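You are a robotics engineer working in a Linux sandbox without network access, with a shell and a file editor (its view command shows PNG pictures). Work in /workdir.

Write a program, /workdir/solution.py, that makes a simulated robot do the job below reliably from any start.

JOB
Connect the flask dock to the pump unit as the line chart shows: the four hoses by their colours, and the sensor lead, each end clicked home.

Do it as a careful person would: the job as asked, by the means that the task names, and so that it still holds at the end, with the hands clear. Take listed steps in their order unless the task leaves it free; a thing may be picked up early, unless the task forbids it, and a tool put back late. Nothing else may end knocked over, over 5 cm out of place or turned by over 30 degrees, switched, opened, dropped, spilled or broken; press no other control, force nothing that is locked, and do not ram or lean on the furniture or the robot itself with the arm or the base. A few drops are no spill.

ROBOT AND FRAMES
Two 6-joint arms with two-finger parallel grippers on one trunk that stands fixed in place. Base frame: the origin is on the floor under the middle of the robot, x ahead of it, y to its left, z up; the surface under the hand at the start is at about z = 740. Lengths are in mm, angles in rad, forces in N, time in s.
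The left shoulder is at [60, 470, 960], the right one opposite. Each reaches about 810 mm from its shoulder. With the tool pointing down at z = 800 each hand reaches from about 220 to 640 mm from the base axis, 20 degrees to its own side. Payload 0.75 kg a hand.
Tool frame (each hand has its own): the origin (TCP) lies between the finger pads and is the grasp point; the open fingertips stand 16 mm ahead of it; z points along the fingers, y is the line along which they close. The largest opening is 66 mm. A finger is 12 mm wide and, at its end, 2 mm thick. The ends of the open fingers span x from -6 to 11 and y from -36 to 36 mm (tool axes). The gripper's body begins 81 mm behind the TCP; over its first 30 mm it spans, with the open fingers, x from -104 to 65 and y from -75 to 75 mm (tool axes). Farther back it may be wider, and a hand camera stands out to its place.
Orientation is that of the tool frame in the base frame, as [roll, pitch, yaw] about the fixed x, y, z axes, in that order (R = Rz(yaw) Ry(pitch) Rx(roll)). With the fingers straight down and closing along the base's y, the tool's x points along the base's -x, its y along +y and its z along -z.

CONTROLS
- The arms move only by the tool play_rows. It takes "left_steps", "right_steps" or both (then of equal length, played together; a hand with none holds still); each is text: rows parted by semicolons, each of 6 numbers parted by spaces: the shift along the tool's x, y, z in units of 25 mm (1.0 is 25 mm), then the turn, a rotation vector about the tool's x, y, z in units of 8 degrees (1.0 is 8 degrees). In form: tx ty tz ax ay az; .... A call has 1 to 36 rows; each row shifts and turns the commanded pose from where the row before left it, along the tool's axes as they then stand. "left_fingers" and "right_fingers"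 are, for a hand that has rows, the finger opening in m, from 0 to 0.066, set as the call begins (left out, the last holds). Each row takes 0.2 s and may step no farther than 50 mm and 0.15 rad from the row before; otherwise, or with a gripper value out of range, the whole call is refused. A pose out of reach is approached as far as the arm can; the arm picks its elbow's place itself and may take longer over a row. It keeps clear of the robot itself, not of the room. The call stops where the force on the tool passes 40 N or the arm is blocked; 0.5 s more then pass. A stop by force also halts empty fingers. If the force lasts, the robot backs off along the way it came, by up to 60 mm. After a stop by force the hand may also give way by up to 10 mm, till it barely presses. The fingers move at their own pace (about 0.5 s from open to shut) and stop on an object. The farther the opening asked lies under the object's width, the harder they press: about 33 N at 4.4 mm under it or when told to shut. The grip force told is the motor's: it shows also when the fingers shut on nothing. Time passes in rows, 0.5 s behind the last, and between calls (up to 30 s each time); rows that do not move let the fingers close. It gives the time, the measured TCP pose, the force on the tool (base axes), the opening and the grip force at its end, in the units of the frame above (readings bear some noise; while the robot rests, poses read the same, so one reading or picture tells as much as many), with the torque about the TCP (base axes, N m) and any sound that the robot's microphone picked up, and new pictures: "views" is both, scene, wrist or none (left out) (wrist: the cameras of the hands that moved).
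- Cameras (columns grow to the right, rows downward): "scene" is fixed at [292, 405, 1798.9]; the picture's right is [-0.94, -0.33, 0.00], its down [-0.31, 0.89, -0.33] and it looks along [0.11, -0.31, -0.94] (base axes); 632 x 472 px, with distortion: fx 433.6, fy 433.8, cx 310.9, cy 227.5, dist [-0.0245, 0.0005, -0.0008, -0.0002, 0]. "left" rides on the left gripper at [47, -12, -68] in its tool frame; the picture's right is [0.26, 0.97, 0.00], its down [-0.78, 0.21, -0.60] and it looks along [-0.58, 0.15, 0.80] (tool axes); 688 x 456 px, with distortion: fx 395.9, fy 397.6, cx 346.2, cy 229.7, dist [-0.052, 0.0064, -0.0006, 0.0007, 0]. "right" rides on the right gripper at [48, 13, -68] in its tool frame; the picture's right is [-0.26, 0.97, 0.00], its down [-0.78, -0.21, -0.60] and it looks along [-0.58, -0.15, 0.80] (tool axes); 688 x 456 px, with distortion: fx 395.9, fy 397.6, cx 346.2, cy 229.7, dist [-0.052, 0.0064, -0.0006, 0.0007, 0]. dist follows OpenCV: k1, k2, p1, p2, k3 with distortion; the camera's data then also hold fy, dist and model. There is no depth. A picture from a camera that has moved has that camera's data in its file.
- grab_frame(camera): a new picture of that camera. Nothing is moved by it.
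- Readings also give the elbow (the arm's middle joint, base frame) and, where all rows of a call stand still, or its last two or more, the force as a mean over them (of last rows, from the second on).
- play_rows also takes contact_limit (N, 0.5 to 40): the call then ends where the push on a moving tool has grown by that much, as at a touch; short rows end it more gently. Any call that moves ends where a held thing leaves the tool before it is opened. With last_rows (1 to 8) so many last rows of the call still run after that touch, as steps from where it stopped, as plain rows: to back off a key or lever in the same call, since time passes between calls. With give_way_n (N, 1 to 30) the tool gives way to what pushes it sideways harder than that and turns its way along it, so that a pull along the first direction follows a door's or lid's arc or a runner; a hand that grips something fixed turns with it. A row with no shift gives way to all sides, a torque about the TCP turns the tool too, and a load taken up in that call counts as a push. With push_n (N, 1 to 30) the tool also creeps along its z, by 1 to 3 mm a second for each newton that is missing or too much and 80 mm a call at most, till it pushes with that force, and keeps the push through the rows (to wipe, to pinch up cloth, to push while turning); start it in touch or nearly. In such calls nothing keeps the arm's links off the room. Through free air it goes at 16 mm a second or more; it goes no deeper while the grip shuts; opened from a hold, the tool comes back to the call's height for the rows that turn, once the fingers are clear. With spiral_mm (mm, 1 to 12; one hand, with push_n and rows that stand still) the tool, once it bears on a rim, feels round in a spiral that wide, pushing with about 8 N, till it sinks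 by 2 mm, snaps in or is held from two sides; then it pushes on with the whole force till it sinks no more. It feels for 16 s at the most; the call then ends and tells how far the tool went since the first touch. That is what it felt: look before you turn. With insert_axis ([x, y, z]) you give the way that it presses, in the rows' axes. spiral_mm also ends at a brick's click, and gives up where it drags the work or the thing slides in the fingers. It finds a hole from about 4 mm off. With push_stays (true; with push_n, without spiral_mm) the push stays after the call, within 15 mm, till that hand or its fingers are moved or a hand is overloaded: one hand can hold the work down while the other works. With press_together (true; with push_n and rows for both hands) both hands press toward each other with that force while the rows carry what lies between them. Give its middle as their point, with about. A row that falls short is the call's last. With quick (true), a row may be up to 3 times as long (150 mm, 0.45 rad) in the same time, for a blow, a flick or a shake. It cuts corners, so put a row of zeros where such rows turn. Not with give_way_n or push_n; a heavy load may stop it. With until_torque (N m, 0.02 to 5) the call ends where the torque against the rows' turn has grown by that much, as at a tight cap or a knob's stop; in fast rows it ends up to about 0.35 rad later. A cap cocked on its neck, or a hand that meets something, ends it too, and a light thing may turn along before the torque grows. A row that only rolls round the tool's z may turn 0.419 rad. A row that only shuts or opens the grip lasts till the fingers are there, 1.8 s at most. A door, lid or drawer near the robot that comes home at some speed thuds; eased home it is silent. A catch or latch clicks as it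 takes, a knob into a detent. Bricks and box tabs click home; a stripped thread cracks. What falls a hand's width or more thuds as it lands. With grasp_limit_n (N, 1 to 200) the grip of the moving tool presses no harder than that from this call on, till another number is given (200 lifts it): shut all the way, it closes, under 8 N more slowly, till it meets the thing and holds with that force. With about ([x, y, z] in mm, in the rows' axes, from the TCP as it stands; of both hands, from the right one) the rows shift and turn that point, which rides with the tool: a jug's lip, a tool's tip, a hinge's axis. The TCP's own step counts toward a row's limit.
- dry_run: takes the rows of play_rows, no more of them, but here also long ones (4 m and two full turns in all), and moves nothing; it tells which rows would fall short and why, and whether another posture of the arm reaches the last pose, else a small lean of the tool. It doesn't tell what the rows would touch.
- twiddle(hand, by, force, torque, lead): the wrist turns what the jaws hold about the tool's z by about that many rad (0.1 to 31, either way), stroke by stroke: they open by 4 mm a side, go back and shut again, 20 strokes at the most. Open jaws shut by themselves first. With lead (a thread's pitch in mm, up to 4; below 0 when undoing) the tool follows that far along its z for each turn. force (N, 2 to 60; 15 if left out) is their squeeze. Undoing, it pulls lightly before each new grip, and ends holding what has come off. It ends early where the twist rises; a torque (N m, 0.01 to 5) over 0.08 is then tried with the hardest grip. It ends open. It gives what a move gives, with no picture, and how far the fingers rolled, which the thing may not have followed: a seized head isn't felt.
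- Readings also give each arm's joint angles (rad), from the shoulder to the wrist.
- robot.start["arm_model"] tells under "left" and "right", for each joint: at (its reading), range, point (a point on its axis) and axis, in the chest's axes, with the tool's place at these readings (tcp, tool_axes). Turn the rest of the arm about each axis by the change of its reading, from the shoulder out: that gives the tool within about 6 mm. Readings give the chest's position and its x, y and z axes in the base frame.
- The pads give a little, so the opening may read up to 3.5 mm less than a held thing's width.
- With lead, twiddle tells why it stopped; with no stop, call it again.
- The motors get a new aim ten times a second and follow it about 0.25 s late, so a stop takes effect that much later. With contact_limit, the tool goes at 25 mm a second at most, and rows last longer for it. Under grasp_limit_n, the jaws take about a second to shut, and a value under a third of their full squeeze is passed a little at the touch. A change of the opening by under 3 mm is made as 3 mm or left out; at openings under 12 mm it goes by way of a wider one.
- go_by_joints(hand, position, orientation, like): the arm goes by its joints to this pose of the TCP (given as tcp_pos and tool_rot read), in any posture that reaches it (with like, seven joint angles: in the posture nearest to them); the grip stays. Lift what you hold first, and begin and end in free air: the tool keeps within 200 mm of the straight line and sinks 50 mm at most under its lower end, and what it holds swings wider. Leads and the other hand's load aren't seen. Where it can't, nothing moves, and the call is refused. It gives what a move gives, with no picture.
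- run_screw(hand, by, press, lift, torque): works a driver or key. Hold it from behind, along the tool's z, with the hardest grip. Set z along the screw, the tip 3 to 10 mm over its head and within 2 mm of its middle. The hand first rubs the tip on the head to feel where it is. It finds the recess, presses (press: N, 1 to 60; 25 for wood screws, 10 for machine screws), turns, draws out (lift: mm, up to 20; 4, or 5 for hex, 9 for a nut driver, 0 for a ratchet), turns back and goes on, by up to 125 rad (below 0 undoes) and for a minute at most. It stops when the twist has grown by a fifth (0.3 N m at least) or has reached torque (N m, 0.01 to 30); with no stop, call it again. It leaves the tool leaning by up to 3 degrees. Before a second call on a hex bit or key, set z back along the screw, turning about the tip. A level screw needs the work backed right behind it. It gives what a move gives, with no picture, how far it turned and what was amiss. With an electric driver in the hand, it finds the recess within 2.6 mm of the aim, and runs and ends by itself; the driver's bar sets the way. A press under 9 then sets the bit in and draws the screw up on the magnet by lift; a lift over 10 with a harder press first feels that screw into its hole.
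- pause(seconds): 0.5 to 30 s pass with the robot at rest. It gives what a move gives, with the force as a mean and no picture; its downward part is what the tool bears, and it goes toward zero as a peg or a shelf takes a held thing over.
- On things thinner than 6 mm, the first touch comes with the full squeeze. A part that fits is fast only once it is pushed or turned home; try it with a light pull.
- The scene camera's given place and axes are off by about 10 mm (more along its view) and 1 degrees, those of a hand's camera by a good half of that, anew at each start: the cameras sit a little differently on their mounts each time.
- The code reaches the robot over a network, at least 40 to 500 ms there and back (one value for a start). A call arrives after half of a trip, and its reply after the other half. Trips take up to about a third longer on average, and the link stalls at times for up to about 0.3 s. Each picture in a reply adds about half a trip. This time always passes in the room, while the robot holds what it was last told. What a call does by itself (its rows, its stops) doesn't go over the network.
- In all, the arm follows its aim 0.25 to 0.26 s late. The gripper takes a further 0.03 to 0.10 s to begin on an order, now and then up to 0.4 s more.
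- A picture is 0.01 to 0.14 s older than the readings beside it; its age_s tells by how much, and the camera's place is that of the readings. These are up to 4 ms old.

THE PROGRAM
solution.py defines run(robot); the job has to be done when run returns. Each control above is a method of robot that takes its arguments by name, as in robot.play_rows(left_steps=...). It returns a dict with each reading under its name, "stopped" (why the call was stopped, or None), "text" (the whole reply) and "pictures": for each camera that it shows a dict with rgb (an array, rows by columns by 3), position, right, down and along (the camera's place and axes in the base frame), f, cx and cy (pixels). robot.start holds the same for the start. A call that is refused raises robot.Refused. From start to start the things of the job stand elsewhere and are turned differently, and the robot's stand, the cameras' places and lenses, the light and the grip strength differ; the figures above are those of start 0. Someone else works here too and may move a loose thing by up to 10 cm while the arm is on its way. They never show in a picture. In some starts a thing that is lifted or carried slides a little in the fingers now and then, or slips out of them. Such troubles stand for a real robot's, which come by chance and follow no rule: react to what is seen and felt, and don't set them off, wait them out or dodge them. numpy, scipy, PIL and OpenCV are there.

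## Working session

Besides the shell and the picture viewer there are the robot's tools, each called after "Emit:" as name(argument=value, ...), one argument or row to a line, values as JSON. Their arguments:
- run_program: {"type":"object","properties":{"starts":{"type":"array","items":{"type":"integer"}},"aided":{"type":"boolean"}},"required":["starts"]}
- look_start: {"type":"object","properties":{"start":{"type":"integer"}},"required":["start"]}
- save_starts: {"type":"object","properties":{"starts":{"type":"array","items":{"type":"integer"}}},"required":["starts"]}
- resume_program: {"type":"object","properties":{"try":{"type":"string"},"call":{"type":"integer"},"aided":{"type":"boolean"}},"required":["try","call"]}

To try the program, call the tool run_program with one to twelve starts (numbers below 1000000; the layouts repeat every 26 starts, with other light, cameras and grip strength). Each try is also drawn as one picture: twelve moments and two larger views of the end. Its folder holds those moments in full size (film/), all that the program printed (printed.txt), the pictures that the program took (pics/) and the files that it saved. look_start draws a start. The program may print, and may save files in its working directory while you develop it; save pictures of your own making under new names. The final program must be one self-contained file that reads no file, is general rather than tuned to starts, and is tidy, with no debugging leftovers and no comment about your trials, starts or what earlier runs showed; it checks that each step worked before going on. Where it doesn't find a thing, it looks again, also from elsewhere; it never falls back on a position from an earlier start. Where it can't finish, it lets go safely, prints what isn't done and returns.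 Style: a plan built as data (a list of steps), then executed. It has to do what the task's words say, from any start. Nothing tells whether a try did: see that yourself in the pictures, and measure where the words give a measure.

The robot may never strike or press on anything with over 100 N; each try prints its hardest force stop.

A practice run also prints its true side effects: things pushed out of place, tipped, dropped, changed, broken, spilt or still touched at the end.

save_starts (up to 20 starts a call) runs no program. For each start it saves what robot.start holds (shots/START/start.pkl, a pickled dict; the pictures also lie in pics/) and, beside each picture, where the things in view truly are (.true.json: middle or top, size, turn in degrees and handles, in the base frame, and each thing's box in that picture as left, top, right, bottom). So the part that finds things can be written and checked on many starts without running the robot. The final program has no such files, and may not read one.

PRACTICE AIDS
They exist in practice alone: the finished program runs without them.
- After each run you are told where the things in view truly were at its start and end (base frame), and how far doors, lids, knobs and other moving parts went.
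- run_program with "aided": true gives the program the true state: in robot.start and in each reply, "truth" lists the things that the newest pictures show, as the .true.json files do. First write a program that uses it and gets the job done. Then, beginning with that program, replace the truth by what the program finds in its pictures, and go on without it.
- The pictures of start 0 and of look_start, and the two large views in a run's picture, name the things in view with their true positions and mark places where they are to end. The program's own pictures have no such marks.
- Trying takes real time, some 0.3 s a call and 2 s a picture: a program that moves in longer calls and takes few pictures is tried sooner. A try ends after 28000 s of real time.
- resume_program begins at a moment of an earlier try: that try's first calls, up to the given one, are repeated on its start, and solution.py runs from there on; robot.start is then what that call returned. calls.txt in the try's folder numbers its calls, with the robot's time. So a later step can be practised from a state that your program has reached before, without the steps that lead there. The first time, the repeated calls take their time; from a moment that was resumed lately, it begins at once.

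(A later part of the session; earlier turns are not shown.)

Emit:
run_program(
  starts=[0,1,3,5,6,10],
  aided=true,
)

```text
start 0: the program ran to its end; ended at 846 s after 471 calls; force stops 3, the hardest at 40 N; side effects: none; picture: runs/023_start0/film.png
truly, at the start (base frame, mm): red hose middle [445.0, -16.0, 745.0]; hose coupling middle [548.0, 263.0, 748.0], turned 162.0 degrees; hose coupling middle [358.0, -299.0, 748.0], turned -13.0 degrees; green hose middle [344.0, 193.0, 745.0]; hose coupling middle [382.0, 486.0, 748.0], turned -9.0 degrees; blue hose middle [463.0, 14.0, 743.0]; hose coupling middle [472.0, 311.0, 748.0], turned 179.0 degrees; hose coupling middle [450.0, -283.0, 748.0], turned -178.0 degrees; yellow hose middle [305.0, 0.0, 743.0]; hose coupling middle [273.0, 293.0, 748.0], turned -170.0 degrees; hose coupling middle [340.0, -292.0, 748.0], turned -1.0 degrees; sensor lead middle [504.0, -68.0, 743.0]; sensor plug middle [503.0, -301.0, 747.0], turned -174.0 degrees
truly, at the end (base frame, mm): red hose middle [413.0, 87.0, 764.0]; hose coupling middle [549.0, 255.0, 785.0], turned -74.0 degrees; hose coupling middle [549.0, -5.0, 785.0], turned -90.0 degrees; green hose middle [416.0, 70.0, 764.0]; hose coupling middle [549.0, 145.0, 785.0], turned 88.0 degrees; hose coupling middle [549.0, -60.0, 785.0], turned -90.0 degrees; blue hose middle [438.0, 103.0, 766.0]; hose coupling middle [549.0, 310.0, 785.0], turned 89.0 degrees; hose coupling middle [549.0, -115.0, 785.0], turned 105.0 degrees; yellow hose middle [424.0, 30.0, 763.0]; hose coupling middle [549.0, 200.0, 785.0], turned -86.0 degrees; hose coupling middle [549.0, -170.0, 785.0], turned -112.0 degrees; sensor lead middle [482.0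, -61.0, 752.0]; sensor plug middle [546.0, -228.0, 785.0], turned 92.0 degrees
red to HOUSE: the left hand fell short
red to HOUSE: the left hand fell short
red to HOUSE: the end does not lie where it was seen

start 1: the program ran to its end; ended at 850 s after 465 calls; force stops 0; side effects: none; picture: runs/023_start1/film.png
truly, at the start (base frame, mm): red hose middle [439.0, 114.0, 743.0]; hose coupling middle [401.0, 408.0, 748.0], turned 6.0 degrees; hose coupling middle [479.0, -180.0, 748.0], turned 4.0 degrees; green hose middle [296.0, 80.0, 743.0]; hose coupling middle [349.0, 372.0, 748.0], turned 177.0 degrees; hose coupling middle [238.0, -211.0, 748.0], turned -46.0 degrees; blue hose middle [448.0, 17.0, 745.0]; hose coupling middle [476.0, 312.0, 748.0], turned 177.0 degrees; hose coupling middle [430.0, -278.0, 748.0], turned -1.0 degrees; yellow hose middle [297.0, -40.0, 745.0]; hose coupling middle [301.0, 256.0, 748.0], turned 178.0 degrees; hose coupling middle [300.0, -337.0, 748.0], turned 0.0 degrees; sensor lead middle [460.0, -118.0, 744.0]; sensor plug middle [460.0, -352.0, 747.0], turned -180.0 degrees
truly, at the end (base frame, mm): red hose middle [443.0, 89.0, 758.0]; hose coupling middle [499.0, 205.0, 785.0], turned -71.0 degrees; hose coupling middle [499.0, -56.0, 785.0], turned 92.0 degrees; green hose middle [351.0, -8.0, 759.0]; hose coupling middle [499.0, 95.0, 785.0], turned -88.0 degrees; hose coupling middle [499.0, -110.0, 785.0], turned -91.0 degrees; blue hose middle [390.0, 47.0, 760.0]; hose coupling middle [499.0, 260.0, 785.0], turned -88.0 degrees; hose coupling middle [499.0, -165.0, 785.0], turned 101.0 degrees; yellow hose middle [373.0, -32.0, 761.0]; hose coupling middle [499.0,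 150.0, 785.0], turned -87.0 degrees; hose coupling middle [499.0, -220.0, 785.0], turned -90.0 degrees; sensor lead middle [435.0, -101.0, 752.0]; sensor plug middle [496.0, -278.0, 785.0], turned -90.0 degrees

start 3: the program ran to its end; ended at 815 s after 507 calls; force stops 0; side effects: none; picture: runs/023_start3/film.png
truly, at the start (base frame, mm): red hose middle [304.0, 16.0, 743.0]; hose coupling middle [332.0, 311.0, 748.0], turned -6.0 degrees; hose coupling middle [277.0, -280.0, 748.0], turned -8.0 degrees; green hose middle [274.0, 233.0, 743.0]; hose coupling middle [283.0, 529.0, 748.0], turned -179.0 degrees; hose coupling middle [265.0, -64.0, 748.0], turned -14.0 degrees; blue hose middle [439.0, 180.0, 745.0]; hose coupling middle [353.0, 463.0, 748.0], turned -158.0 degrees; hose coupling middle [484.0, -113.0, 748.0], turned 3.0 degrees; yellow hose middle [394.0, 149.0, 745.0]; hose coupling middle [429.0, 444.0, 748.0], turned -16.0 degrees; hose coupling middle [377.0, -147.0, 748.0], turned 179.0 degrees; sensor lead middle [413.0, 14.0, 746.0]; sensor plug middle [438.0, -156.0, 747.0], turned -179.0 degrees
truly, at the end (base frame, mm): red hose middle [354.0, 180.0, 760.0]; hose coupling middle [499.0, 305.0, 785.0], turned -70.0 degrees; green hose middle [351.0, 87.0, 761.0]; blue hose middle [389.0, 148.0, 760.0]; hose coupling middle [499.0, 360.0, 785.0], turned -88.0 degrees; hose coupling middle [499.0, -65.0, 785.0], turned 100.0 degrees; yellow hose middle [373.0, 68.0, 760.0]; hose coupling middle [499.0, 250.0, 785.0], turned 86.0 degrees; hose coupling middle [499.0, -120.0, 785.0], turned -92.0 degrees; sensor lead middle [441.0, -18.0, 754.0]; sensor plug middle [496.0, -178.0, 785.0], turned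 86.0 degrees

start 5: the program ran to its end; ended at 939 s after 505 calls; force stops 1, the hardest at 40 N; side effects: none; picture: runs/023_start5/film.png
truly, at the start (base frame, mm): red hose middle [446.0, 258.0, 747.0]; hose coupling middle [438.0, 551.0, 748.0], turned 3.0 degrees; hose coupling middle [372.0, -17.0, 749.0], turned -164.0 degrees; green hose middle [242.0, 200.0, 743.0]; hose coupling middle [225.0, 497.0, 748.0], turned -174.0 degrees; hose coupling middle [259.0, -96.0, 748.0], turned -9.0 degrees; blue hose middle [406.0, 235.0, 745.0]; hose coupling middle [369.0, 528.0, 748.0], turned 178.0 degrees; hose coupling middle [483.0, -50.0, 748.0], turned 12.0 degrees; yellow hose middle [417.0, 40.0, 744.0]; hose coupling middle [463.0, 328.0, 749.0], turned 173.0 degrees; hose coupling middle [415.0, -256.0, 748.0], turned -2.0 degrees; sensor lead middle [450.0, 18.0, 745.0]; sensor plug middle [469.0, -215.0, 747.0], turned -176.0 degrees
truly, at the end (base frame, mm): red hose middle [355.0, 236.0, 758.0]; hose coupling middle [499.0, 355.0, 785.0], turned -89.0 degrees; hose coupling middle [499.0, 95.0, 785.0], turned -92.0 degrees; green hose middle [351.0, 138.0, 761.0]; hose coupling middle [499.0, 40.0, 785.0], turned -91.0 degrees; blue hose middle [388.0, 198.0, 767.0]; hose coupling middle [499.0, 410.0, 785.0], turned 77.0 degrees; yellow hose middle [374.0, 106.0, 761.0]; hose coupling middle [499.0, 300.0, 785.0], turned -47.0 degrees; hose coupling middle [499.0, -70.0, 785.0], turned -95.0 degrees; sensor lead middle [428.0, 33.0, 761.0]; sensor plug middle [496.0, -127.0, 785.0], turned 89.0 degrees
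blue to TAP 3: a move was refused: row 6 steps farther than a row can; nothing moved
blue to TAP 3: a move was refused: row 15 steps farther than a row can; nothing moved
blue to TAP 3: a move was refused: row 15 steps farther than a row can; nothing moved

start 6: the program ran to its end; ended at 1206 s after 750 calls; force stops 3, the hardest at 40 N; side effects: none; picture: runs/023_start6/film.png
truly, at the start (base frame, mm): red hose middle [372.0, 128.0, 743.0]; hose coupling middle [369.0, 424.0, 748.0], turned -5.0 degrees; hose coupling middle [391.0, -168.0, 748.0], turned 1.0 degrees; green hose middle [247.0, 191.0, 743.0]; hose coupling middle [229.0, 487.0, 748.0], turned -174.0 degrees; hose coupling middle [265.0, -106.0, 748.0], turned -9.0 degrees; blue hose middle [455.0, 222.0, 743.0]; hose coupling middle [421.0, 518.0, 748.0], turned -172.0 degrees; hose coupling middle [489.0, -73.0, 748.0], turned -161.0 degrees; yellow hose middle [338.0, 282.0, 743.0]; hose coupling middle [349.0, 578.0, 748.0], turned -179.0 degrees; hose coupling middle [328.0, -15.0, 748.0], turned -4.0 degrees; sensor lead middle [448.0, 78.0, 744.0]; sensor plug middle [487.0, -147.0, 747.0], turned 180.0 degrees
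truly, at the end (base frame, mm): red hose middle [356.0, 267.0, 756.0]; hose coupling middle [499.0, 405.0, 785.0], turned -88.0 degrees; hose coupling middle [499.0, 145.0, 785.0], turned -92.0 degrees; green hose middle [351.0, 184.0, 762.0]; hose coupling middle [499.0, 295.0, 785.0], turned -88.0 degrees; hose coupling middle [499.0, 90.0, 785.0], turned -91.0 degrees; blue hose middle [390.0, 250.0, 761.0]; hose coupling middle [499.0, 460.0, 785.0], turned 88.0 degrees; hose coupling middle [499.0, 35.0, 785.0], turned -91.0 degrees; yellow hose middle [372.0, 171.0, 763.0]; hose coupling middle [499.0, 350.0, 785.0], turned -77.0 degrees; hose coupling middle [499.0, -20.0, 785.0], turned -91.0 degrees; sensor lead middle [366.0, 204.0, 750.0]; sensor plug middle [437.0, 149.0, 751.0], turned -50.0 degrees; hot tag middle [490.0, -600.0, 765.0], turned -96.0 degrees; line chart middle [767.0, 192.0, 918.0], turned -87.0 degrees
blue to TAP 3: the end did not click home
blue to TAP 3: the end does not lie where it was seen
blue to TAP 3: the end does not lie where it was seen
yellow to TAP 4: a move was refused: row 20 steps farther than a row can; nothing moved
yellow to TAP 4: the end does not lie where it was seen
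yellow to TAP 4: a move was refused: row 20 steps farther than a row can; nothing moved
yellow to TAP 4: a move was refused: row 21 steps farther than a row can; nothing moved
red to HOUSE: the end did not click home
red to HOUSE: the left hand stopped in row 1 (left hand): the held thing left the tool; the commanded pose is now the measured one
yellow to VALLEY: the left hand stopped in row 3 (left hand): the held thing left the tool; the commanded pose is now the measured one
yellow to VALLEY: the right hand fell short
black to SENSOR: the end does not lie where it was seen
black to SENSOR: the end does not lie where it was seen
black to SENSOR: the end does not lie where it was seen
black to SENSOR: the end does not lie where it was seen
black to SENSOR: the end does not lie where it was seen
black to SENSOR: the end does not lie where it was seen
black to SENSOR: the end does not lie where it was seen
black to SENSOR: the end does not lie where it was seen
black to SENSOR: the end does not lie where it was seen
black to SENSOR: the end does not lie where it was seen
CUT OFF

start 10: the program ran to its end; ended at 1159 s after 750 calls; force stops 4, the hardest at 40 N; side effects: none; picture: runs/023_start10/film.png
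truly, at the start (base frame, mm): red hose middle [431.0, 51.0, 743.0]; hose coupling middle [469.0, 346.0, 748.0], turned -8.0 degrees; hose coupling middle [392.0, -243.0, 748.0], turned -10.0 degrees; green hose middle [233.0, 161.0, 743.0]; hose coupling middle [225.0, 458.0, 748.0], turned -176.0 degrees; hose coupling middle [240.0, -136.0, 748.0], turned -11.0 degrees; blue hose middle [487.0, 119.0, 743.0]; hose coupling middle [482.0, 416.0, 748.0], turned -178.0 degrees; hose coupling middle [492.0, -178.0, 748.0], turned -161.0 degrees; yellow hose middle [317.0, 97.0, 743.0]; hose coupling middle [286.0, 393.0, 748.0], turned -171.0 degrees; hose coupling middle [348.0, -198.0, 748.0], turned 5.0 degrees; sensor lead middle [483.0, -59.0, 746.0]; sensor plug middle [467.0, -297.0, 747.0], turned 174.0 degrees; line chart middle [761.0, 91.0, 918.0], turned -91.0 degrees
truly, at the end (base frame, mm): red hose middle [354.0, 177.0, 757.0]; hose coupling middle [499.0, 305.0, 785.0], turned -84.0 degrees; hose coupling middle [499.0, 45.0, 785.0], turned -91.0 degrees; green hose middle [311.0, 235.0, 754.0]; hose coupling middle [187.0, 504.0, 748.0], turned -147.0 degrees; blue hose middle [391.0, 156.0, 770.0]; hose coupling middle [499.0, 360.0, 785.0], turned -89.0 degrees; hose coupling middle [498.0, -65.0, 785.0], turned -91.0 degrees; yellow hose middle [371.0, 67.0, 764.0]; hose coupling middle [499.0, 250.0, 785.0], turned -88.0 degrees; hose coupling middle [499.0, -120.0, 785.0], turned -93.0 degrees; sensor lead middle [389.0, 29.0, 749.0]; sensor plug middle [398.0, -176.0, 747.0], turned -160.0 degrees
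blue to TAP 3: the fingers shut to 0.0 mm, which is not the sleeve
red to HOUSE: the end did not click home
yellow to VALLEY: the end did not click home
green to TAP 2: the end did not click home
green to TAP 2: the right hand fell short
green to TAP 2: the end does not lie where it was seen
green to TAP 2: the end does not lie where it was seen
green to HIGHLAND: neither hand can get at the end
green to HIGHLAND: neither hand can get at the end
green to HIGHLAND: neither hand can get at the end
green to HIGHLAND: neither hand can get at the end
CUT OFF
```

```bash
cd /workdir; cat > st <<'EOF'
#!/bin/sh
# st RUN: one line per attempt
awk '/^STEP/{if(s)print s; s=$2" "$4$5; next} /checkpoint/{s=s" @"$2} /   grasp/{s=s" "substr($2,1,1)" roll "$4; for(i=1;i<=NF;i++) if($i=="lean") s=s" lean "int($(i+1))} /   hover/{h=$0; sub(/ pitch.*/,"",h); sub(/ *hover/,"",h); gsub(/\.[0-9]?/,"",h); gsub(/ +/," ",h); if(s!~/\[/) s=s h} /searched/{s=s" S"} /pushed/{s=s" p"$2} /snap/{s=s" !"} /lay at/{h=$0; gsub(/\.[0-9]?/,"",h); gsub(/ +/," ",h); s=s h} /insertion roll None/{s=s" NOROLL"} /^TROUBLE/{s=s" "substr($0,1,75)} /inspected/{for(i=1;i<=NF;i++) if($i=="support") s=s" I"$(i+1)} END{print s}' /workdir/runs/$1/out.txt
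EOF
chmod +x st; ./st 023_start6; echo; ./st 023_start10
```

```text
blue TAP3 @48 l roll 28 lean 22 [494 -65 747] -83 NOROLL lay at [348 -64 748] -75
blue FILTER @73 l roll -14 lean 22 [425 502 748 ] 99 p12 p18 ! p23 p25
blue TAP3 @103 l roll 0 lean 22 [362 -47 746] -101 p12 S p18 S p23 p28 lay at [300 37 748] 0 TROUBLE the end did not click home
blue TAP3 @153 I0.00 l roll 0 lean 22 [302 -33 745] -87 TROUBLE the end does not lie where it was seen
blue TAP3 @171 I0.00 l roll 0 lean 22 [302 -33 746] -87 TROUBLE the end does not lie where it was seen
yellow TAP4 @187 l roll 0 lean 22 TROUBLE a move was refused: row 20 steps farther than a row can; nothing mo
yellow TAP4 @199 l roll 0 lean 22 [325 -9 748] -92 TROUBLE the end does not lie where it was seen
yellow TAP4 @212 l roll 0 lean 22 TROUBLE a move was refused: row 20 steps farther than a row can; nothing mo
yellow TAP4 @224 l roll 0 lean 22 TROUBLE a move was refused: row 21 steps farther than a row can; nothing mo
red HOUSE @236 l roll 0 lean 22 [360 424 747] 82 S p12 S p18 S p23 p28 lay at [402 359 748] 15 TROUBLE the end did not click home
red HOUSE @291 I0.00 l roll 0 lean 22 [395 423 748] 47 lay at [402 376 748] 45 TROUBLE the left hand stopped in row 1 (left hand): the held thing left the
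red HOUSE @316 I0.00 l roll -7 lean 22 [463 438 748] 31 p12 p18 p23 ! p28 p25
red TAP1 @372 l roll -7 lean 22 [393 -75 747] -75 p12 p18 ! p23 p25
green HIGHLAND @409 l roll 14 lean 22 [226 488 748] 95 p12 ! p18 p20
green TAP2 @437 l roll 0 lean 22 [ 269 -151 745] -79 p12 ! p18 p20
yellow VALLEY @479 l roll 0 lean 22 [345 579 748] 90 TROUBLE the left hand stopped in row 3 (left hand): the held thing left the
yellow VALLEY @499 TROUBLE the right hand fell short
yellow VALLEY @503 l roll 0 lean 22 [346 580 747] 87 p12 p18 ! p23 p25
black SENSOR @552 l roll 0 lean 22 [435 144 744] -5 TROUBLE the end does not lie where it was seen
black SENSOR @567 l roll 0 lean 22 [435 145 745] -12 TROUBLE the end does not lie where it was seen
black SENSOR @578 l roll 0 lean 22 [435 144 744] -10 TROUBLE the end does not lie where it was seen
black SENSOR @589 l roll 0 lean 22 [435 144 744] -10 TROUBLE the end does not lie where it was seen
blue TAP3 @600 I0.00 l roll 0 lean 22 [299 3 746] -67 p12 p18 ! p23 p25
yellow TAP4 @639 r roll 0 lean 22 [332 -60 745] -73 p12 ! p18 p20
black SENSOR @670 l roll 0 lean 32 [445 155 745] -7 TROUBLE the end does not lie where it was seen
black SENSOR @690 l roll 0 lean 32 [445 159 746] 5 TROUBLE the end does not lie where it was seen
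black SENSOR @701 l roll 0 lean 32 [445 153 745] -2 TROUBLE the end does not lie where it was seen
black SENSOR @712 l roll 0 lean 32 [444 158 745] 6 TROUBLE the end does not lie where it was seen
black SENSOR @723 l roll 0 lean 32 [444 155 746] -7 TROUBLE the end does not lie where it was seen
black SENSOR @734 l roll 0 lean 32 [445 159 745] 5 TROUBLE the end does not lie where it was seen
black SENSOR @745

blue TAP3 @48 r roll 35 lean -180 [ 489 -169 747] -87 TROUBLE the fingers shut to 0.0 mm, which is not the sleeve
blue FILTER @61 l roll 0 lean -158 [473 413 748] 91 NOROLL lay at [395 398 748] 90
blue TAP3 @93 r roll 42 lean 169 [ 498 -175 746] -88 NOROLL lay at [ 376 -102 748] -90
red HOUSE @113 l roll -21 lean 11 [460 348 747] 83 NOROLL lay at [395 275 748] 60
red HOUSE @133 l roll 0 lean 22 [387 291 748] 77 p12 p18 p23 lay at [395 341 748] 15 TROUBLE the end did not click home
red HOUSE @172 I0.00 l roll 0 lean 22 [394 364 748] 55 p12 p18 ! p23 p25
red TAP1 @215 r roll 0 lean 22 [ 420 -188 746] -76 p12 p18 p23 ! p28 p25
blue TAP3 @253 l roll 0 lean 32 [302 -55 754] -121 p12 p18 p23 ! p28 p25
blue FILTER @294 l roll 0 lean 22 [315 452 746] 88 S p12 p18 p23 ! p28 p25
yellow TAP4 @344 r roll 0 lean 22 [ 345 -181 746] -71 S p12 S p18 S p23 ! p28 p25
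yellow VALLEY @395 l roll 0 lean 22 [263 355 749] 88 p12 S p18 S p23 p28 lay at [360 330 748] 15 TROUBLE the end did not click home
yellow VALLEY @438 I0.00 l roll 0 lean 22 [332 347 747] 62 p12 p18 ! p23 p25
green TAP2 @475 r roll -14 lean 22 [ 236 -135 744] -87 S p12 S p18 S p23 p28 lay at [399 -40 748] 0 TROUBLE the end did not click home
green TAP2 @531 I0.00 r roll 0 lean 22 [427 -60 747] -29 S p12 S p18 S p23 p28 lay at [375 32 748] 0 TROUBLE the right hand fell short
green TAP2 @588 I0.00 l roll 0 lean 32 [439 -8 749] -20 TROUBLE the end does not lie where it was seen
green TAP2 @609 I0.00 l roll 0 lean 32 [446 -13 750] -26 TROUBLE the end does not lie where it was seen
green HIGHLAND @625 TROUBLE neither hand can get at the end
green HIGHLAND @652 TROUBLE neither hand can get at the end
green HIGHLAND @679 TROUBLE neither hand can get at the end
green HIGHLAND @706 TROUBLE neither hand can get at the end
black SENSOR @733 r roll 0 lean 22 [ 396 -172 749 ] -68
```

View /workdir/runs/023_start6/film.png

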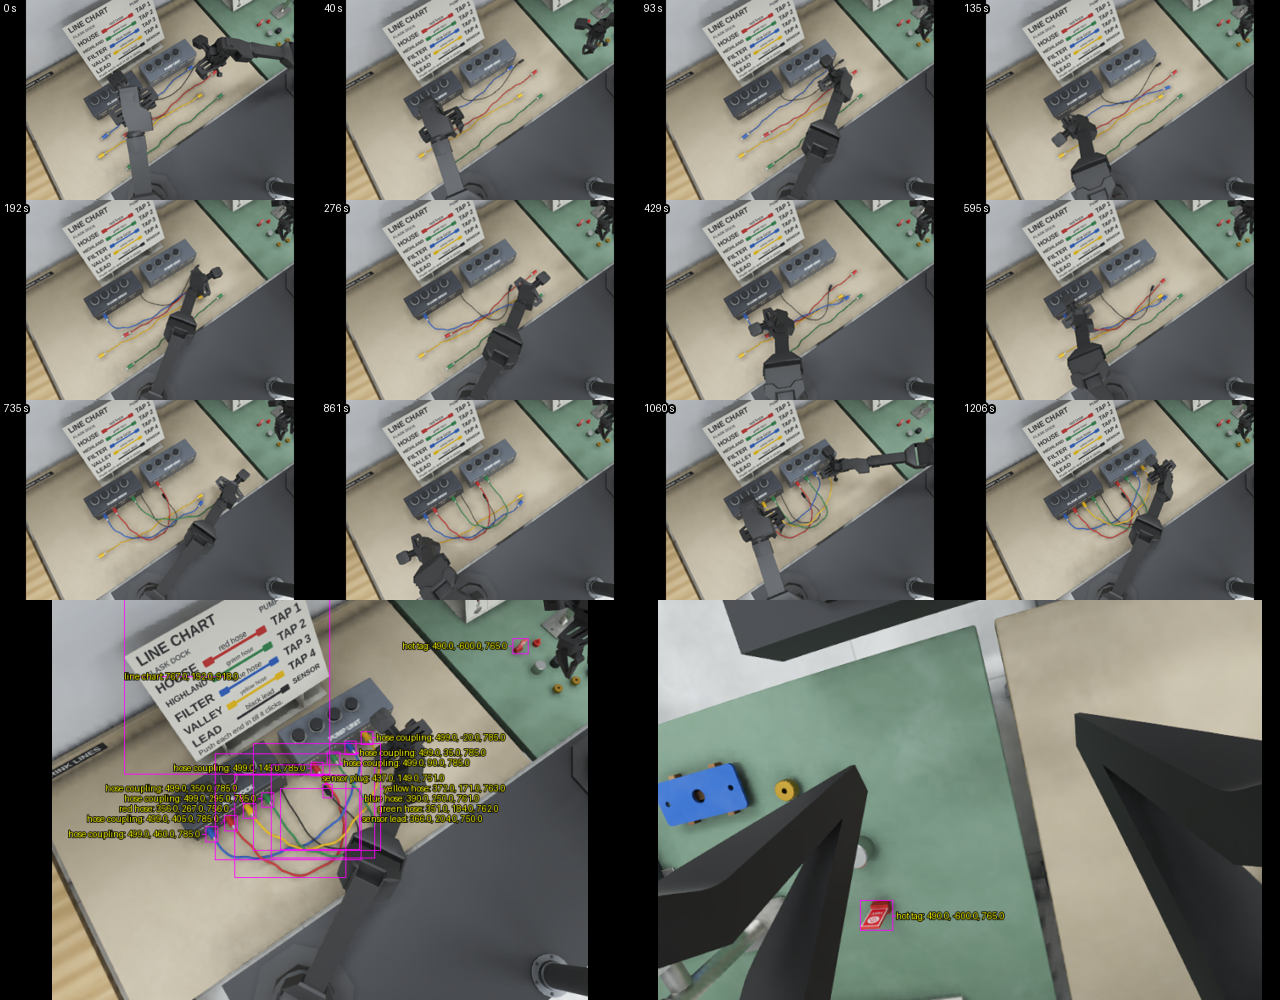

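View /workdir/runs/023_start10/film.png

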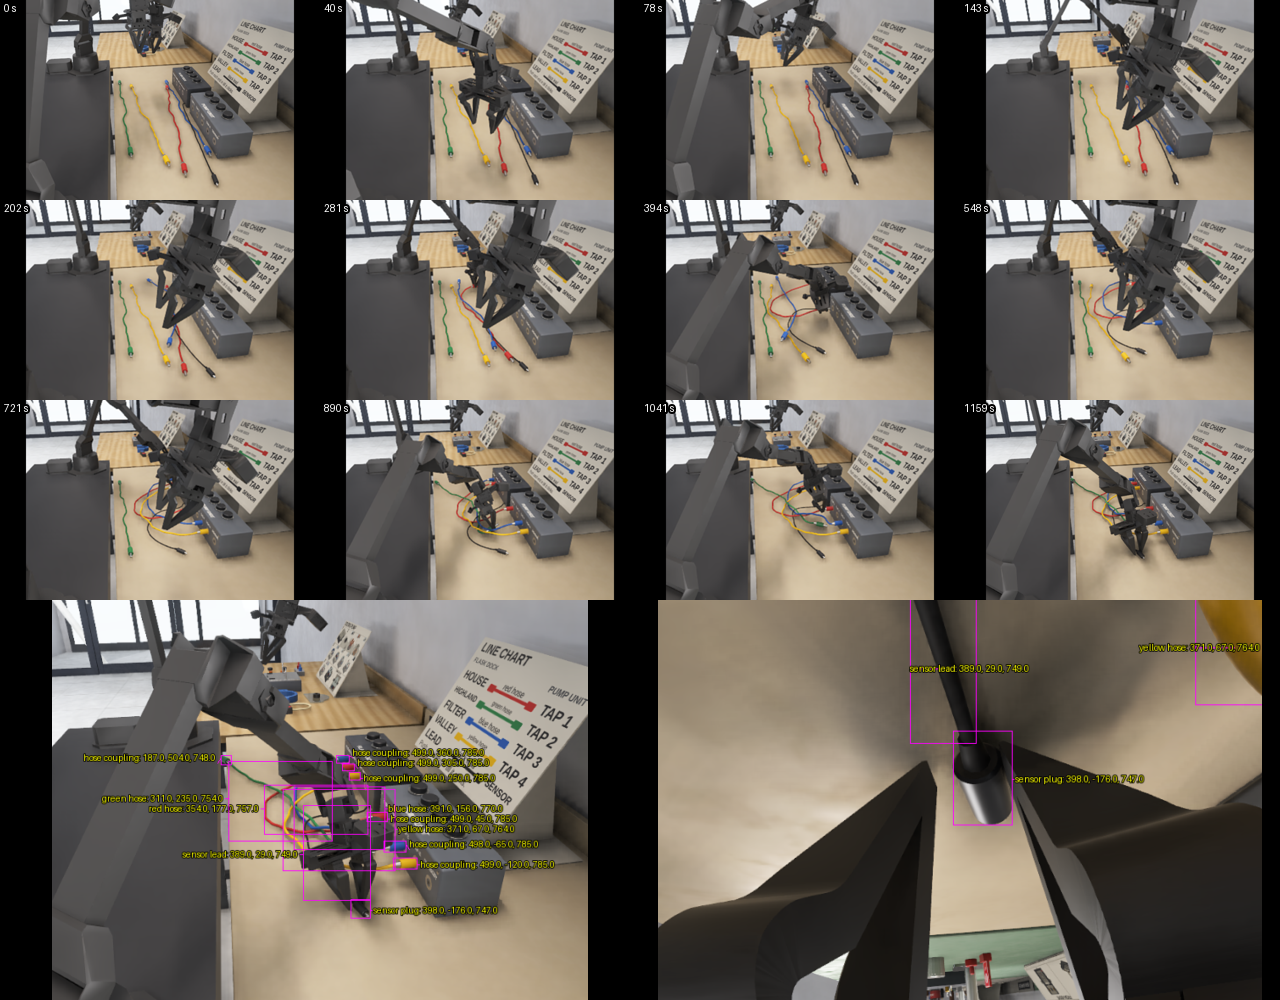

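```bash
cd /workdir && cat > sc <<'EOF'
#!/bin/sh
# sc RUN CHECKPOINT [pattern]: the log of one attempt
awk -v c="$2" '/checkpoint/{p=($2==c)} p' /workdir/runs/$1/out.txt | grep -vE "PIC|dry . every|survey/look|use/park|  ends" | grep -E "${3:-.}" | sed -E 's/stopped in row [0-9]+ \([a-z]+ hand\): //; s/; the commanded.*//; s/ +/ /g' | cut -c1-125
EOF
chmod +x sc; P="grip at|miss|entered|searched|pushed|force|tool"; for c in 133 395 475 531; do ./sc 023_start10 $c "$P"; echo; done; for c in 103 236; do ./sc 023_start6 $c "$P"; echo; done
```

```text
 grip at [ 0.1 -0. 13.3] lean 21.5 yaw -0.5 corner 5.1 -4.5 support 0.63
 grip at [ 0. 0. 13.2] lean 21.1 yaw -0.1 corner 5.0 -4.6 support 0.70
 miss [-19.3 0.9 -1.2] [-0.6 0.7] TRUE [460, 305, 784] tilt 90
 grip at [ 0.5 -0.1 12.5] lean -0.1 yaw -0.0 corner 3.5 -6.8 support 0.89
 miss [-7.8 1. 10.8] [-21.1 0.2] TRUE [473, 305, 787] tilt 112
 grip at [ 0.5 -0.1 12.4] lean -0.4 yaw 0.0 corner 3.4 -6.9 support 0.78
 miss [-6.9 0.5 1.3] [-0.2 0.3] TRUE [474, 305, 787] tilt 91
 grip at [ 0.5 -0.1 12.4] lean -0.5 yaw 0.0 corner 3.4 -6.9 support 0.78
 miss [-5.9 0.5 -0.4] [ 0.1 -0.1] TRUE [475, 305, 785] tilt 90
 entered [ 5.4 0.1 -0.5] [ 0.2 0.4 -0.1] TRUE [486, 305, 785] tilt 90
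 pushed 12 [ 8.5 0.5 -0.7] [ 0.1 0. -0.2] TRUE [489, 305, 785] tilt 90
 pushed 18 [ 8.3 0.5 -0.7] [ 0.2 0.5 -0.3] TRUE [489, 305, 785] tilt 90
163 insert/push l t276 [486.8 303.2 795.8] F [-4 2 7] op 15.2 the force on the tool passed its limit at 40 N (the readings ar
 pushed 23 [ 7.1 0.1 -0.7] [ 0.3 1.8 -0.4] TRUE [488, 305, 786] tilt 88

 grip at [ 1.8 -0. 12.9] lean 21.8 yaw 0.0 corner 6.9 -4.2 support 0.70
 grip at [ 1.7 -0. 13. ] lean 21.5 yaw 0.5 corner 6.7 -4.2 support 0.75
 miss [-20.2 2.4 1.6] [-0.7 1. ] TRUE [458, 252, 787] tilt 91
 grip at [ 1.8 -0. 13. ] lean 19.8 yaw 0.4 corner 6.7 -4.3 support 0.76
 miss [-4.3 -1.2 -0.1] [-1.6 -0.2] TRUE [475, 249, 785] tilt 92
 grip at [ 1.9 -0. 12.9] lean 19.9 yaw 0.3 corner 6.8 -4.4 support 0.74
 miss [-5. -0.1 -0.4] [-0.2 0. ] TRUE [474, 250, 786] tilt 90
 entered [ 5. 0.5 -0.7] [0.1 0.2 0. ] TRUE [484, 250, 786] tilt 90
 pushed 12 [ 5.8 0.7 -1.2] [-0.1 0.3 0.2] TRUE [485, 250, 785] tilt 90
 searched [4. 4. 3.9] [-0.3 -0.8 0.3] TRUE [483, 254, 790] tilt 90
 pushed 18 [4.3 4.9 3.7] [-0. 0.2 -0.1] TRUE [483, 254, 790] tilt 90
 searched [4.4 0.7 4.1] [-0.4 -0.8 0.1] TRUE [483, 250, 790] tilt 91
 pushed 23 [6. 1.4 4. ] [0.3 0.4 0.3] TRUE [483, 251, 791] tilt 90
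 pushed 28 [8.2 1.9 5. ] [-0.3 -0.2 -0.6] TRUE [483, 251, 791] tilt 89

 grip at [ 2.2 -0. 15.9] lean 22.0 yaw -0.4 corner 6.1 -1.2 support 0.71
 grip at [ 2.4 -0. 15.6] lean 22.0 yaw -0.8 corner 6.4 -1.4 support 0.77
 miss [-20.4 1.2 -4.9] [ 0.8 -0.6] TRUE [459, -8, 781] tilt 90
 grip at [ 2.4 -0. 15.7] lean 22.1 yaw -0.8 corner 6.3 -1.3 support 0.77
 miss [-8.2 1.2 -5.8] [ 1.3 -0.5] TRUE [473, -8, 780] tilt 89
 grip at [ 2.4 -0. 15.7] lean 22.0 yaw -0.7 corner 6.3 -1.3 support 0.77
 miss [-9.3 -0.5 -3.5] [ 0.8 -0.2] TRUE [472, -10, 782] tilt 89
 grip at [ 2.4 -0. 15.7] lean 22.0 yaw -0.6 corner 6.3 -1.3 support 0.76
 miss [-6.5 1.3 -4.4] [ 0.8 -0.1] TRUE [474, -8, 781] tilt 89
 grip at [ 2.3 -0. 15.8] lean 22.0 yaw -0.5 corner 6.3 -1.3 support 0.77
 miss [-9.3 -0.3 -7.7] [ 1. -0.1] TRUE [471, -10, 778] tilt 89
 entered [ 2.9 0.2 -8.4] [ 5.8 1.1 -0.3] TRUE [483, -9, 778] tilt 89
 searched [ 2.8 -4.8 -8.3] [ 5.9 0.8 -1.2] TRUE [483, -14, 778] tilt 89
 pushed 12 [ 3.1 -4.9 -9.1] [ 6.1 1.2 -0.8] TRUE [483, -14, 777] tilt 89
 searched [ 2.9 -4.7 -7.5] [ 6. 0.9 -1.2] TRUE [483, -14, 779] tilt 90
 pushed 18 [ 3.3 -3. -12.3] [ 6.3 1. -0.2] TRUE [483, -13, 774] tilt 92
 searched [ 3. -4.1 -9.2] [ 6. 0.9 -1.1] TRUE [483, -13, 777] tilt 92
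 pushed 23 [ 5.4 -3.6 -14.7] [ 6. 0.9 -0.4] TRUE [483, -13, 772] tilt 102
 pushed 28 [ 9.9 -6. -18.9] [ 5.8 0.5 -0.4] TRUE [485, -15, 768] tilt 119

 grip at [-1. -0. 13.4] lean 20.7 yaw 0.5 corner 3.9 -4.8 support 0.27
 grip at [-1.1 -0.1 13.9] lean 21.1 yaw 0.2 corner 3.8 -4.3 support 0.44
 miss [-25.7 1.4 -9.7] [ 2. -0.6] TRUE [454, -8, 776] tilt 88
 grip at [-1.1 -0.1 13.9] lean 21.1 yaw 0.2 corner 3.8 -4.4 support 0.43
 miss [-11.1 0.6 -8.6] [ 1.2 -0.9] TRUE [468, -9, 778] tilt 89
 grip at [-1. -0.1 13.7] lean 21.3 yaw 0.1 corner 3.9 -4.5 support 0.43
 miss [-8.8 -0.2 -8.3] [ 1.6 -0.5] TRUE [471, -10, 778] tilt 89
 grip at [-1. -0. 13.8] lean 21.2 yaw 0.1 corner 3.9 -4.4 support 0.44
 miss [-10.5 -0.6 -9.8] [ 1.2 -0.4] TRUE [469, -10, 776] tilt 89
 grip at [-1. -0. 13.8] lean 21.1 yaw 0.1 corner 3.8 -4.4 support 0.45
 miss [ -9.8 -0.1 -10.6] [ 1.4 -0.7] TRUE [470, -9, 776] tilt 89
 entered [ -0.3 -0.6 -13.5] [ 5.7 1.8 -1. ] TRUE [480, -9, 773] tilt 88
 searched [ 3.5 -4.1 -8. ] [ 6. 1. -1.6] TRUE [483, -13, 778] tilt 89
 pushed 12 [ 3.8 -2.9 -10.2] [ 6.5 1.1 -0.8] TRUE [483, -12, 776] tilt 91
 searched [ 3.5 -5.6 -7.9] [ 5.9 1. -1.4] TRUE [483, -15, 779] tilt 91
 pushed 18 [ 4.2 -3.8 -14.2] [ 6.5 1.1 -0.5] TRUE [483, -13, 773] tilt 97
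 searched [ 3.8 -5.4 -8.5] [ 6.1 1. -1.7] TRUE [483, -14, 779] tilt 97
 pushed 23 [ 6. -5.5 -11.9] [ 6. 0.8 -0.8] TRUE [483, -15, 776] tilt 107
 pushed 28 [ 11.5 -7.2 -15.2] [ 6.2 0.5 -0.9] TRUE [486, -17, 774] tilt 126

 grip at [-0.8 -0. 13.1] lean 21.0 yaw -0.3 corner 4.3 -5.0 support 0.64
 grip at [-0.8 -0.1 13.1] lean 20.7 yaw -0.7 corner 4.2 -5.0 support 0.69
 miss [-17.1 1.3 0.6] [-0.8 -0.8] TRUE [461, 36, 787] tilt 91
 grip at [-0.8 -0. 13.2] lean 20.7 yaw -0.5 corner 4.2 -4.9 support 0.69
 miss [-3.4 1.2 -0.5] [-0.5 0. ] TRUE [474, 35, 786] tilt 90
 grip at [-0.8 -0. 13.2] lean 20.7 yaw -0.5 corner 4.2 -4.9 support 0.68
 miss [-5.1 -0.1 -1.9] [-0.5 -0.2] TRUE [473, 34, 785] tilt 90
 grip at [-0.8 -0. 13.2] lean 20.7 yaw -0.4 corner 4.2 -4.9 support 0.68
 miss [-4.6 0.8 0.2] [-0.4 -0.3] TRUE [473, 35, 787] tilt 90
 entered [ 5. -0.7 0.2] [ 0.5 0.1 -0.5] TRUE [483, 33, 787] tilt 90
 pushed 12 [ 5.3 -0.9 -0.2] [-0.1 0.3 0.7] TRUE [483, 33, 787] tilt 89
 searched [5.1 3.5 0.7] [ 0. -0.4 0.8] TRUE [483, 37, 787] tilt 90
 pushed 18 [ 5.9 2.8 -1. ] [-0.1 0.1 1. ] TRUE [483, 37, 787] tilt 92
 searched [ 5.5 5. -0.5] [ 0.2 -0.8 0.9] TRUE [483, 39, 786] tilt 93
 pushed 23 [ 8.5 4.8 -1.3] [0.4 0.1 0.8] TRUE [483, 39, 786] tilt 93
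144 insert/push l t233 [480.8 36.3 796.9] F [-1 0 0] op 15.4 the force on the tool passed its limit at 40 N (the readings are
 pushed 28 [ 8.3 4.4 -1.3] [1. 1.9 0.6] TRUE [483, 38, 787] tilt 90

 grip at [ 2.9 0. 12.2] lean 21.7 yaw 0.0 corner 8.1 -4.4 support 0.74
 grip at [ 3. -0.1 12. ] lean 19.4 yaw 0.4 corner 8.1 -4.8 support 0.77
 miss [-16.9 -1.2 -0.2] [-1.9 0.8] TRUE [463, 404, 785] tilt 91
 grip at [ 3. -0.1 12.1] lean 19.6 yaw 0.4 corner 8.1 -4.8 support 0.76
 miss [-4.8 -2.5 -2.3] [ 0.3 -0.2] TRUE [475, 403, 784] tilt 89
 grip at [ 3.1 -0.1 12.1] lean 19.5 yaw 0.3 corner 8.1 -4.8 support 0.76
 miss [-6.4 -2.5 -1.2] [0.1 0.1] TRUE [474, 403, 785] tilt 90
 grip at [ 3. -0. 12.1] lean 19.5 yaw 0.3 corner 8.1 -4.7 support 0.76
 miss [-6.2 -3. -1.5] [ 0.3 -0.2] TRUE [474, 402, 785] tilt 89
 grip at [ 3. -0. 12.1] lean 19.5 yaw 0.3 corner 8.1 -4.7 support 0.76
 miss [-5.9 -3.1 1.1] [ 0. -0.] TRUE [474, 402, 787] tilt 90
 entered [ 3. -3.3 -3. ] [-0.8 0.9 -0. ] TRUE [483, 401, 783] tilt 89
 searched [ 2.5 -2.6 0.6] [-0.6 -0.2 -0.1] TRUE [483, 402, 786] tilt 90
 pushed 12 [ 3.2 -3.7 -0.1] [-1. 0.5 0.4] TRUE [483, 401, 786] tilt 90
 searched [ 2.9 -2.6 3.5] [-0.9 -0.4 -0.3] TRUE [483, 402, 789] tilt 91
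 pushed 18 [ 3.4 -2.9 3.4] [-0.8 0.6 0.2] TRUE [483, 402, 790] tilt 91
 searched [ 3. -1.8 0.1] [-0.8 -0.5 -0. ] TRUE [483, 403, 786] tilt 92
 pushed 23 [ 4.7 -2.3 -1.2] [-0.6 0.6 0. ] TRUE [483, 402, 785] tilt 93
 pushed 28 [ 7.2 -2.3 -2.6] [-0.6 0.1 -0.1] TRUE [483, 402, 784] tilt 97
```

```bash
cd /workdir && ./sc 023_start6 103 | head -32; cat > dev/t15.py <<'EOF'
import re,sys,numpy as np
# vision error of the tip against the truth, last look before entering
Y={'FILTER':212,'HOUSE':157,'VALLEY':102,'HIGHLAND':47,'TAP 1':-103,'TAP 2':-158,'TAP 3':-213,'TAP 4':-268,'SENSOR':-325.5}
A={1:48,16:48,24:48,0:98,7:98,8:98,18:98,20:98,23:98,5:198,6:248}
for run in sys.argv[1:]:
    s=int(run.split('start')[1])%26;a=A.get(s,148);fx=560 if s in(0,25) else 510;out=[]
    for line in open(f'runs/{run}/out.txt'):
        if line.startswith('STEP'): sock=line.split(None,3)[3].strip();E=[]
        if line.startswith('   grasp'): hand=line.split()[1][0]
        m=re.match(r'   miss \[(.*?)\] .*TRUE \[(.*?)\] tilt (\d+)',line)
        if m:
            v=np.array(m[1].split(),float);t=np.array(m[2].split(','),float);L=24 if sock=='SENSOR' else 27;p=np.radians(int(m[3])-90)
            E.append(v-(t+[L,0,0]-[fx,a+Y[sock],785.3]))
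        if 'entered' in line and E: e=np.mean(E,0);out.append('%s%s %.1f %.1f %.1f'%(hand,sock[:1]+sock[-1],*e))
    print(run,' | '.join(out))
EOF
python3 dev/t15.py 022_start18 022_start44 023_start{0,1,3,5,6,10}
```

```text
 checkpoint 103
109 sight l t180 [446.3 39.1 805.1] F [-4 6 1] op 65.2 
111 sight l t181 [404. 36.7 865.2] F [ 5 -6 -2] op 65.2 
 socket [514.1 41.3 785.6] [ 0. -1.3 -0. ] hits 201/205
 grasp left roll 0 at [ 1.2 0. 12.4] lean 22.0 yaw 0.0 corner 6.4 -4.8
112 pick l t188 [359.8 -32.4 824.9] F [ 1 -2 2] op 25.2 
 hover [362. -47.6 746.8] -101 pitch -1 support 1.00 TRUE [357, -53, 749] tilt 88
114 pick/settle l t189 [356.6 -45.9 771.1] F [-5 7 2] op 25.2 
115 pick/settle l t191 [356.8 -47.8 775. ] F [ 1 -2 2] op 25.2 
 hover [362.3 -47.3 747.3] -101 pitch -1 support 1.00 TRUE [357, -53, 749] tilt 88
117 pick/settle l t192 [358.3 -48.3 768. ] F [-4 6 1] op 25.2 
118 pick/settle l t194 [358.8 -48.9 768. ] F [-5 7 1] op 25.2 
119 pick/settle l t195 [356.9 -46.7 767.1] F [ 1 -2 2] op 25.2 
120 pick l t196 [358.4 -45.9 757. ] F [-4 6 2] op 25.2 
121 pick l t198 [358.8 -46.5 756.5] F [-4 8 5] op 25.2 
122 pick l t199 [359. -46.8 756.5] F [ 3 -1 13] op 25.8 
123 pick/set_fingers l t200 [355.1 -47. 756.4] F [-4 7 10] op 15.4 
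124 l t202 [357.4 -45.3 780.8] F [-1 1 -3] op 15.4 
 grip at [-0.8 -0. 13.1] lean 21.0 yaw -0.3 corner 4.3 -5.0 support 0.64
 insertion roll 0
126 align/carry l t208 [454.2 34.2 796.7] F [-5 7 2] op 15.4 
 grip at [-0.8 -0.1 13.1] lean 20.7 yaw -0.7 corner 4.2 -5.0 support 0.69
 socket [511.4 40.5 786.4] [ 0. -1.1 -0. ] hits 76/77
 miss [-17.1 1.3 0.6] [-0.8 -0.8] TRUE [461, 36, 787] tilt 91
128 align/settle l t209 [466.8 33.4 795.9] F [-6 8 1] op 15.4 
129 align/settle l t210 [467.4 33.1 798.6] F [-6 8 0] op 15.4 
130 align/settle l t212 [468.2 33.1 796.4] F [-6 7 1] op 15.4 
 grip at [-0.8 -0. 13.2] lean 20.7 yaw -0.5 corner 4.2 -4.9 support 0.69
 socket [511.7 40.1 786.6] [-0. -1. -0.] hits 92/92
 miss [-3.4 1.2 -0.5] [-0.5 0. ] TRUE [474, 35, 786] tilt 90
132 align/settle l t213 [467.5 32.6 796. ] F [-6 7 1] op 15.4 
133 align/settle l t215 [466.1 34.6 798.4] F [-6 7 1] op 15.4 
022_start18 lHE 3.3 0.1 -1.5 | rT1 2.3 -0.7 -0.5 | rT4 3.2 -0.6 -1.3 | lVY 4.1 -0.2 -1.3 | rT3 5.2 -1.0 -1.0 | lFR 2.8 0.6 -0.5 | lHD 3.4 0.6 -1.5 | rT2 3.0 -0.9 -0.2 | rSR 0.6 0.6 0.6 | rSR 1.1 0.5 0.7
022_start44 lHE 3.6 0.3 -0.3 | rT1 2.7 -0.6 -0.3 | lT1 2.8 -0.5 -0.6 | rT4 2.7 -0.9 0.4 | lVY 2.8 0.4 -0.4 | rT3 2.6 -0.9 0.4 | lFR 2.8 0.1 0.1 | lHD 2.9 0.2 -0.2 | rT2 2.6 -0.6 0.1 | rSR 1.5 0.2 0.5
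023_start0 lFR 2.6 -0.5 -0.4 | rT3 3.1 -0.6 0.2 | rT4 2.9 -0.5 0.2 | lVY 3.1 0.3 -0.5 | lHD 2.4 0.4 0.5 | rT2 2.4 -0.1 0.4 | rT1 3.5 0.3 -0.1 | rSR 1.1 0.9 1.0 | lHE 2.4 0.7 0.2
023_start1 rT3 3.4 -0.3 -1.3 | lT1 3.1 -0.3 -2.3 | lFR 2.1 -1.1 -0.4 | lHE 2.6 0.5 0.4 | rT2 2.3 -0.9 -0.1 | lHD 2.2 0.2 0.8 | lVY 2.0 0.6 0.2 | rT4 3.4 -0.8 -0.5 | rSR 1.2 0.9 0.6
023_start3 lVY 3.0 0.6 -0.2 | lT3 2.7 0.0 0.0 | lFR 2.4 0.1 0.4 | lHE 2.5 0.5 0.9 | lT1 2.5 0.3 0.5 | rT2 3.0 -0.1 -0.1 | lHD 2.3 0.8 0.1 | rT4 2.8 -0.3 0.1 | rSR 0.6 0.9 0.7
023_start5 lVY 3.3 0.5 -0.2 | rT4 3.4 -0.7 -0.2 | lT1 2.3 -0.3 -0.2 | lHE 3.6 0.7 -0.2 | lT2 2.9 0.1 -0.3 | lHD 3.3 0.3 0.0 | lFR 3.1 0.6 -0.2 | rSR 0.7 0.6 1.0 | lT3 2.7 -0.4 -0.4
023_start6 lFR 3.2 -0.6 -0.4 | lT3 5.2 0.8 -1.4 | lHE 3.0 -0.3 -0.7 | lHE 3.4 0.5 -0.9 | lT1 3.3 -0.5 -1.5 | lHD 1.7 0.9 0.3 | lT2 4.3 0.3 -0.9 | lVY 2.5 0.5 -0.3 | lT3 4.9 0.6 -1.5 | rT4 3.4 0.1 0.0
023_start10 lHE 2.5 0.7 2.2 | lHE 4.8 0.7 -1.2 | rT1 3.9 -0.1 -1.0 | lT3 2.2 0.1 -1.3 | lFR 2.3 0.2 0.0 | rT4 4.1 -1.1 -0.8 | lVY 4.2 0.0 -0.3 | lVY 4.6 0.5 -0.7 | rT2 2.5 -0.6 -0.4 | rT2 3.4 -0.6 -0.9
```

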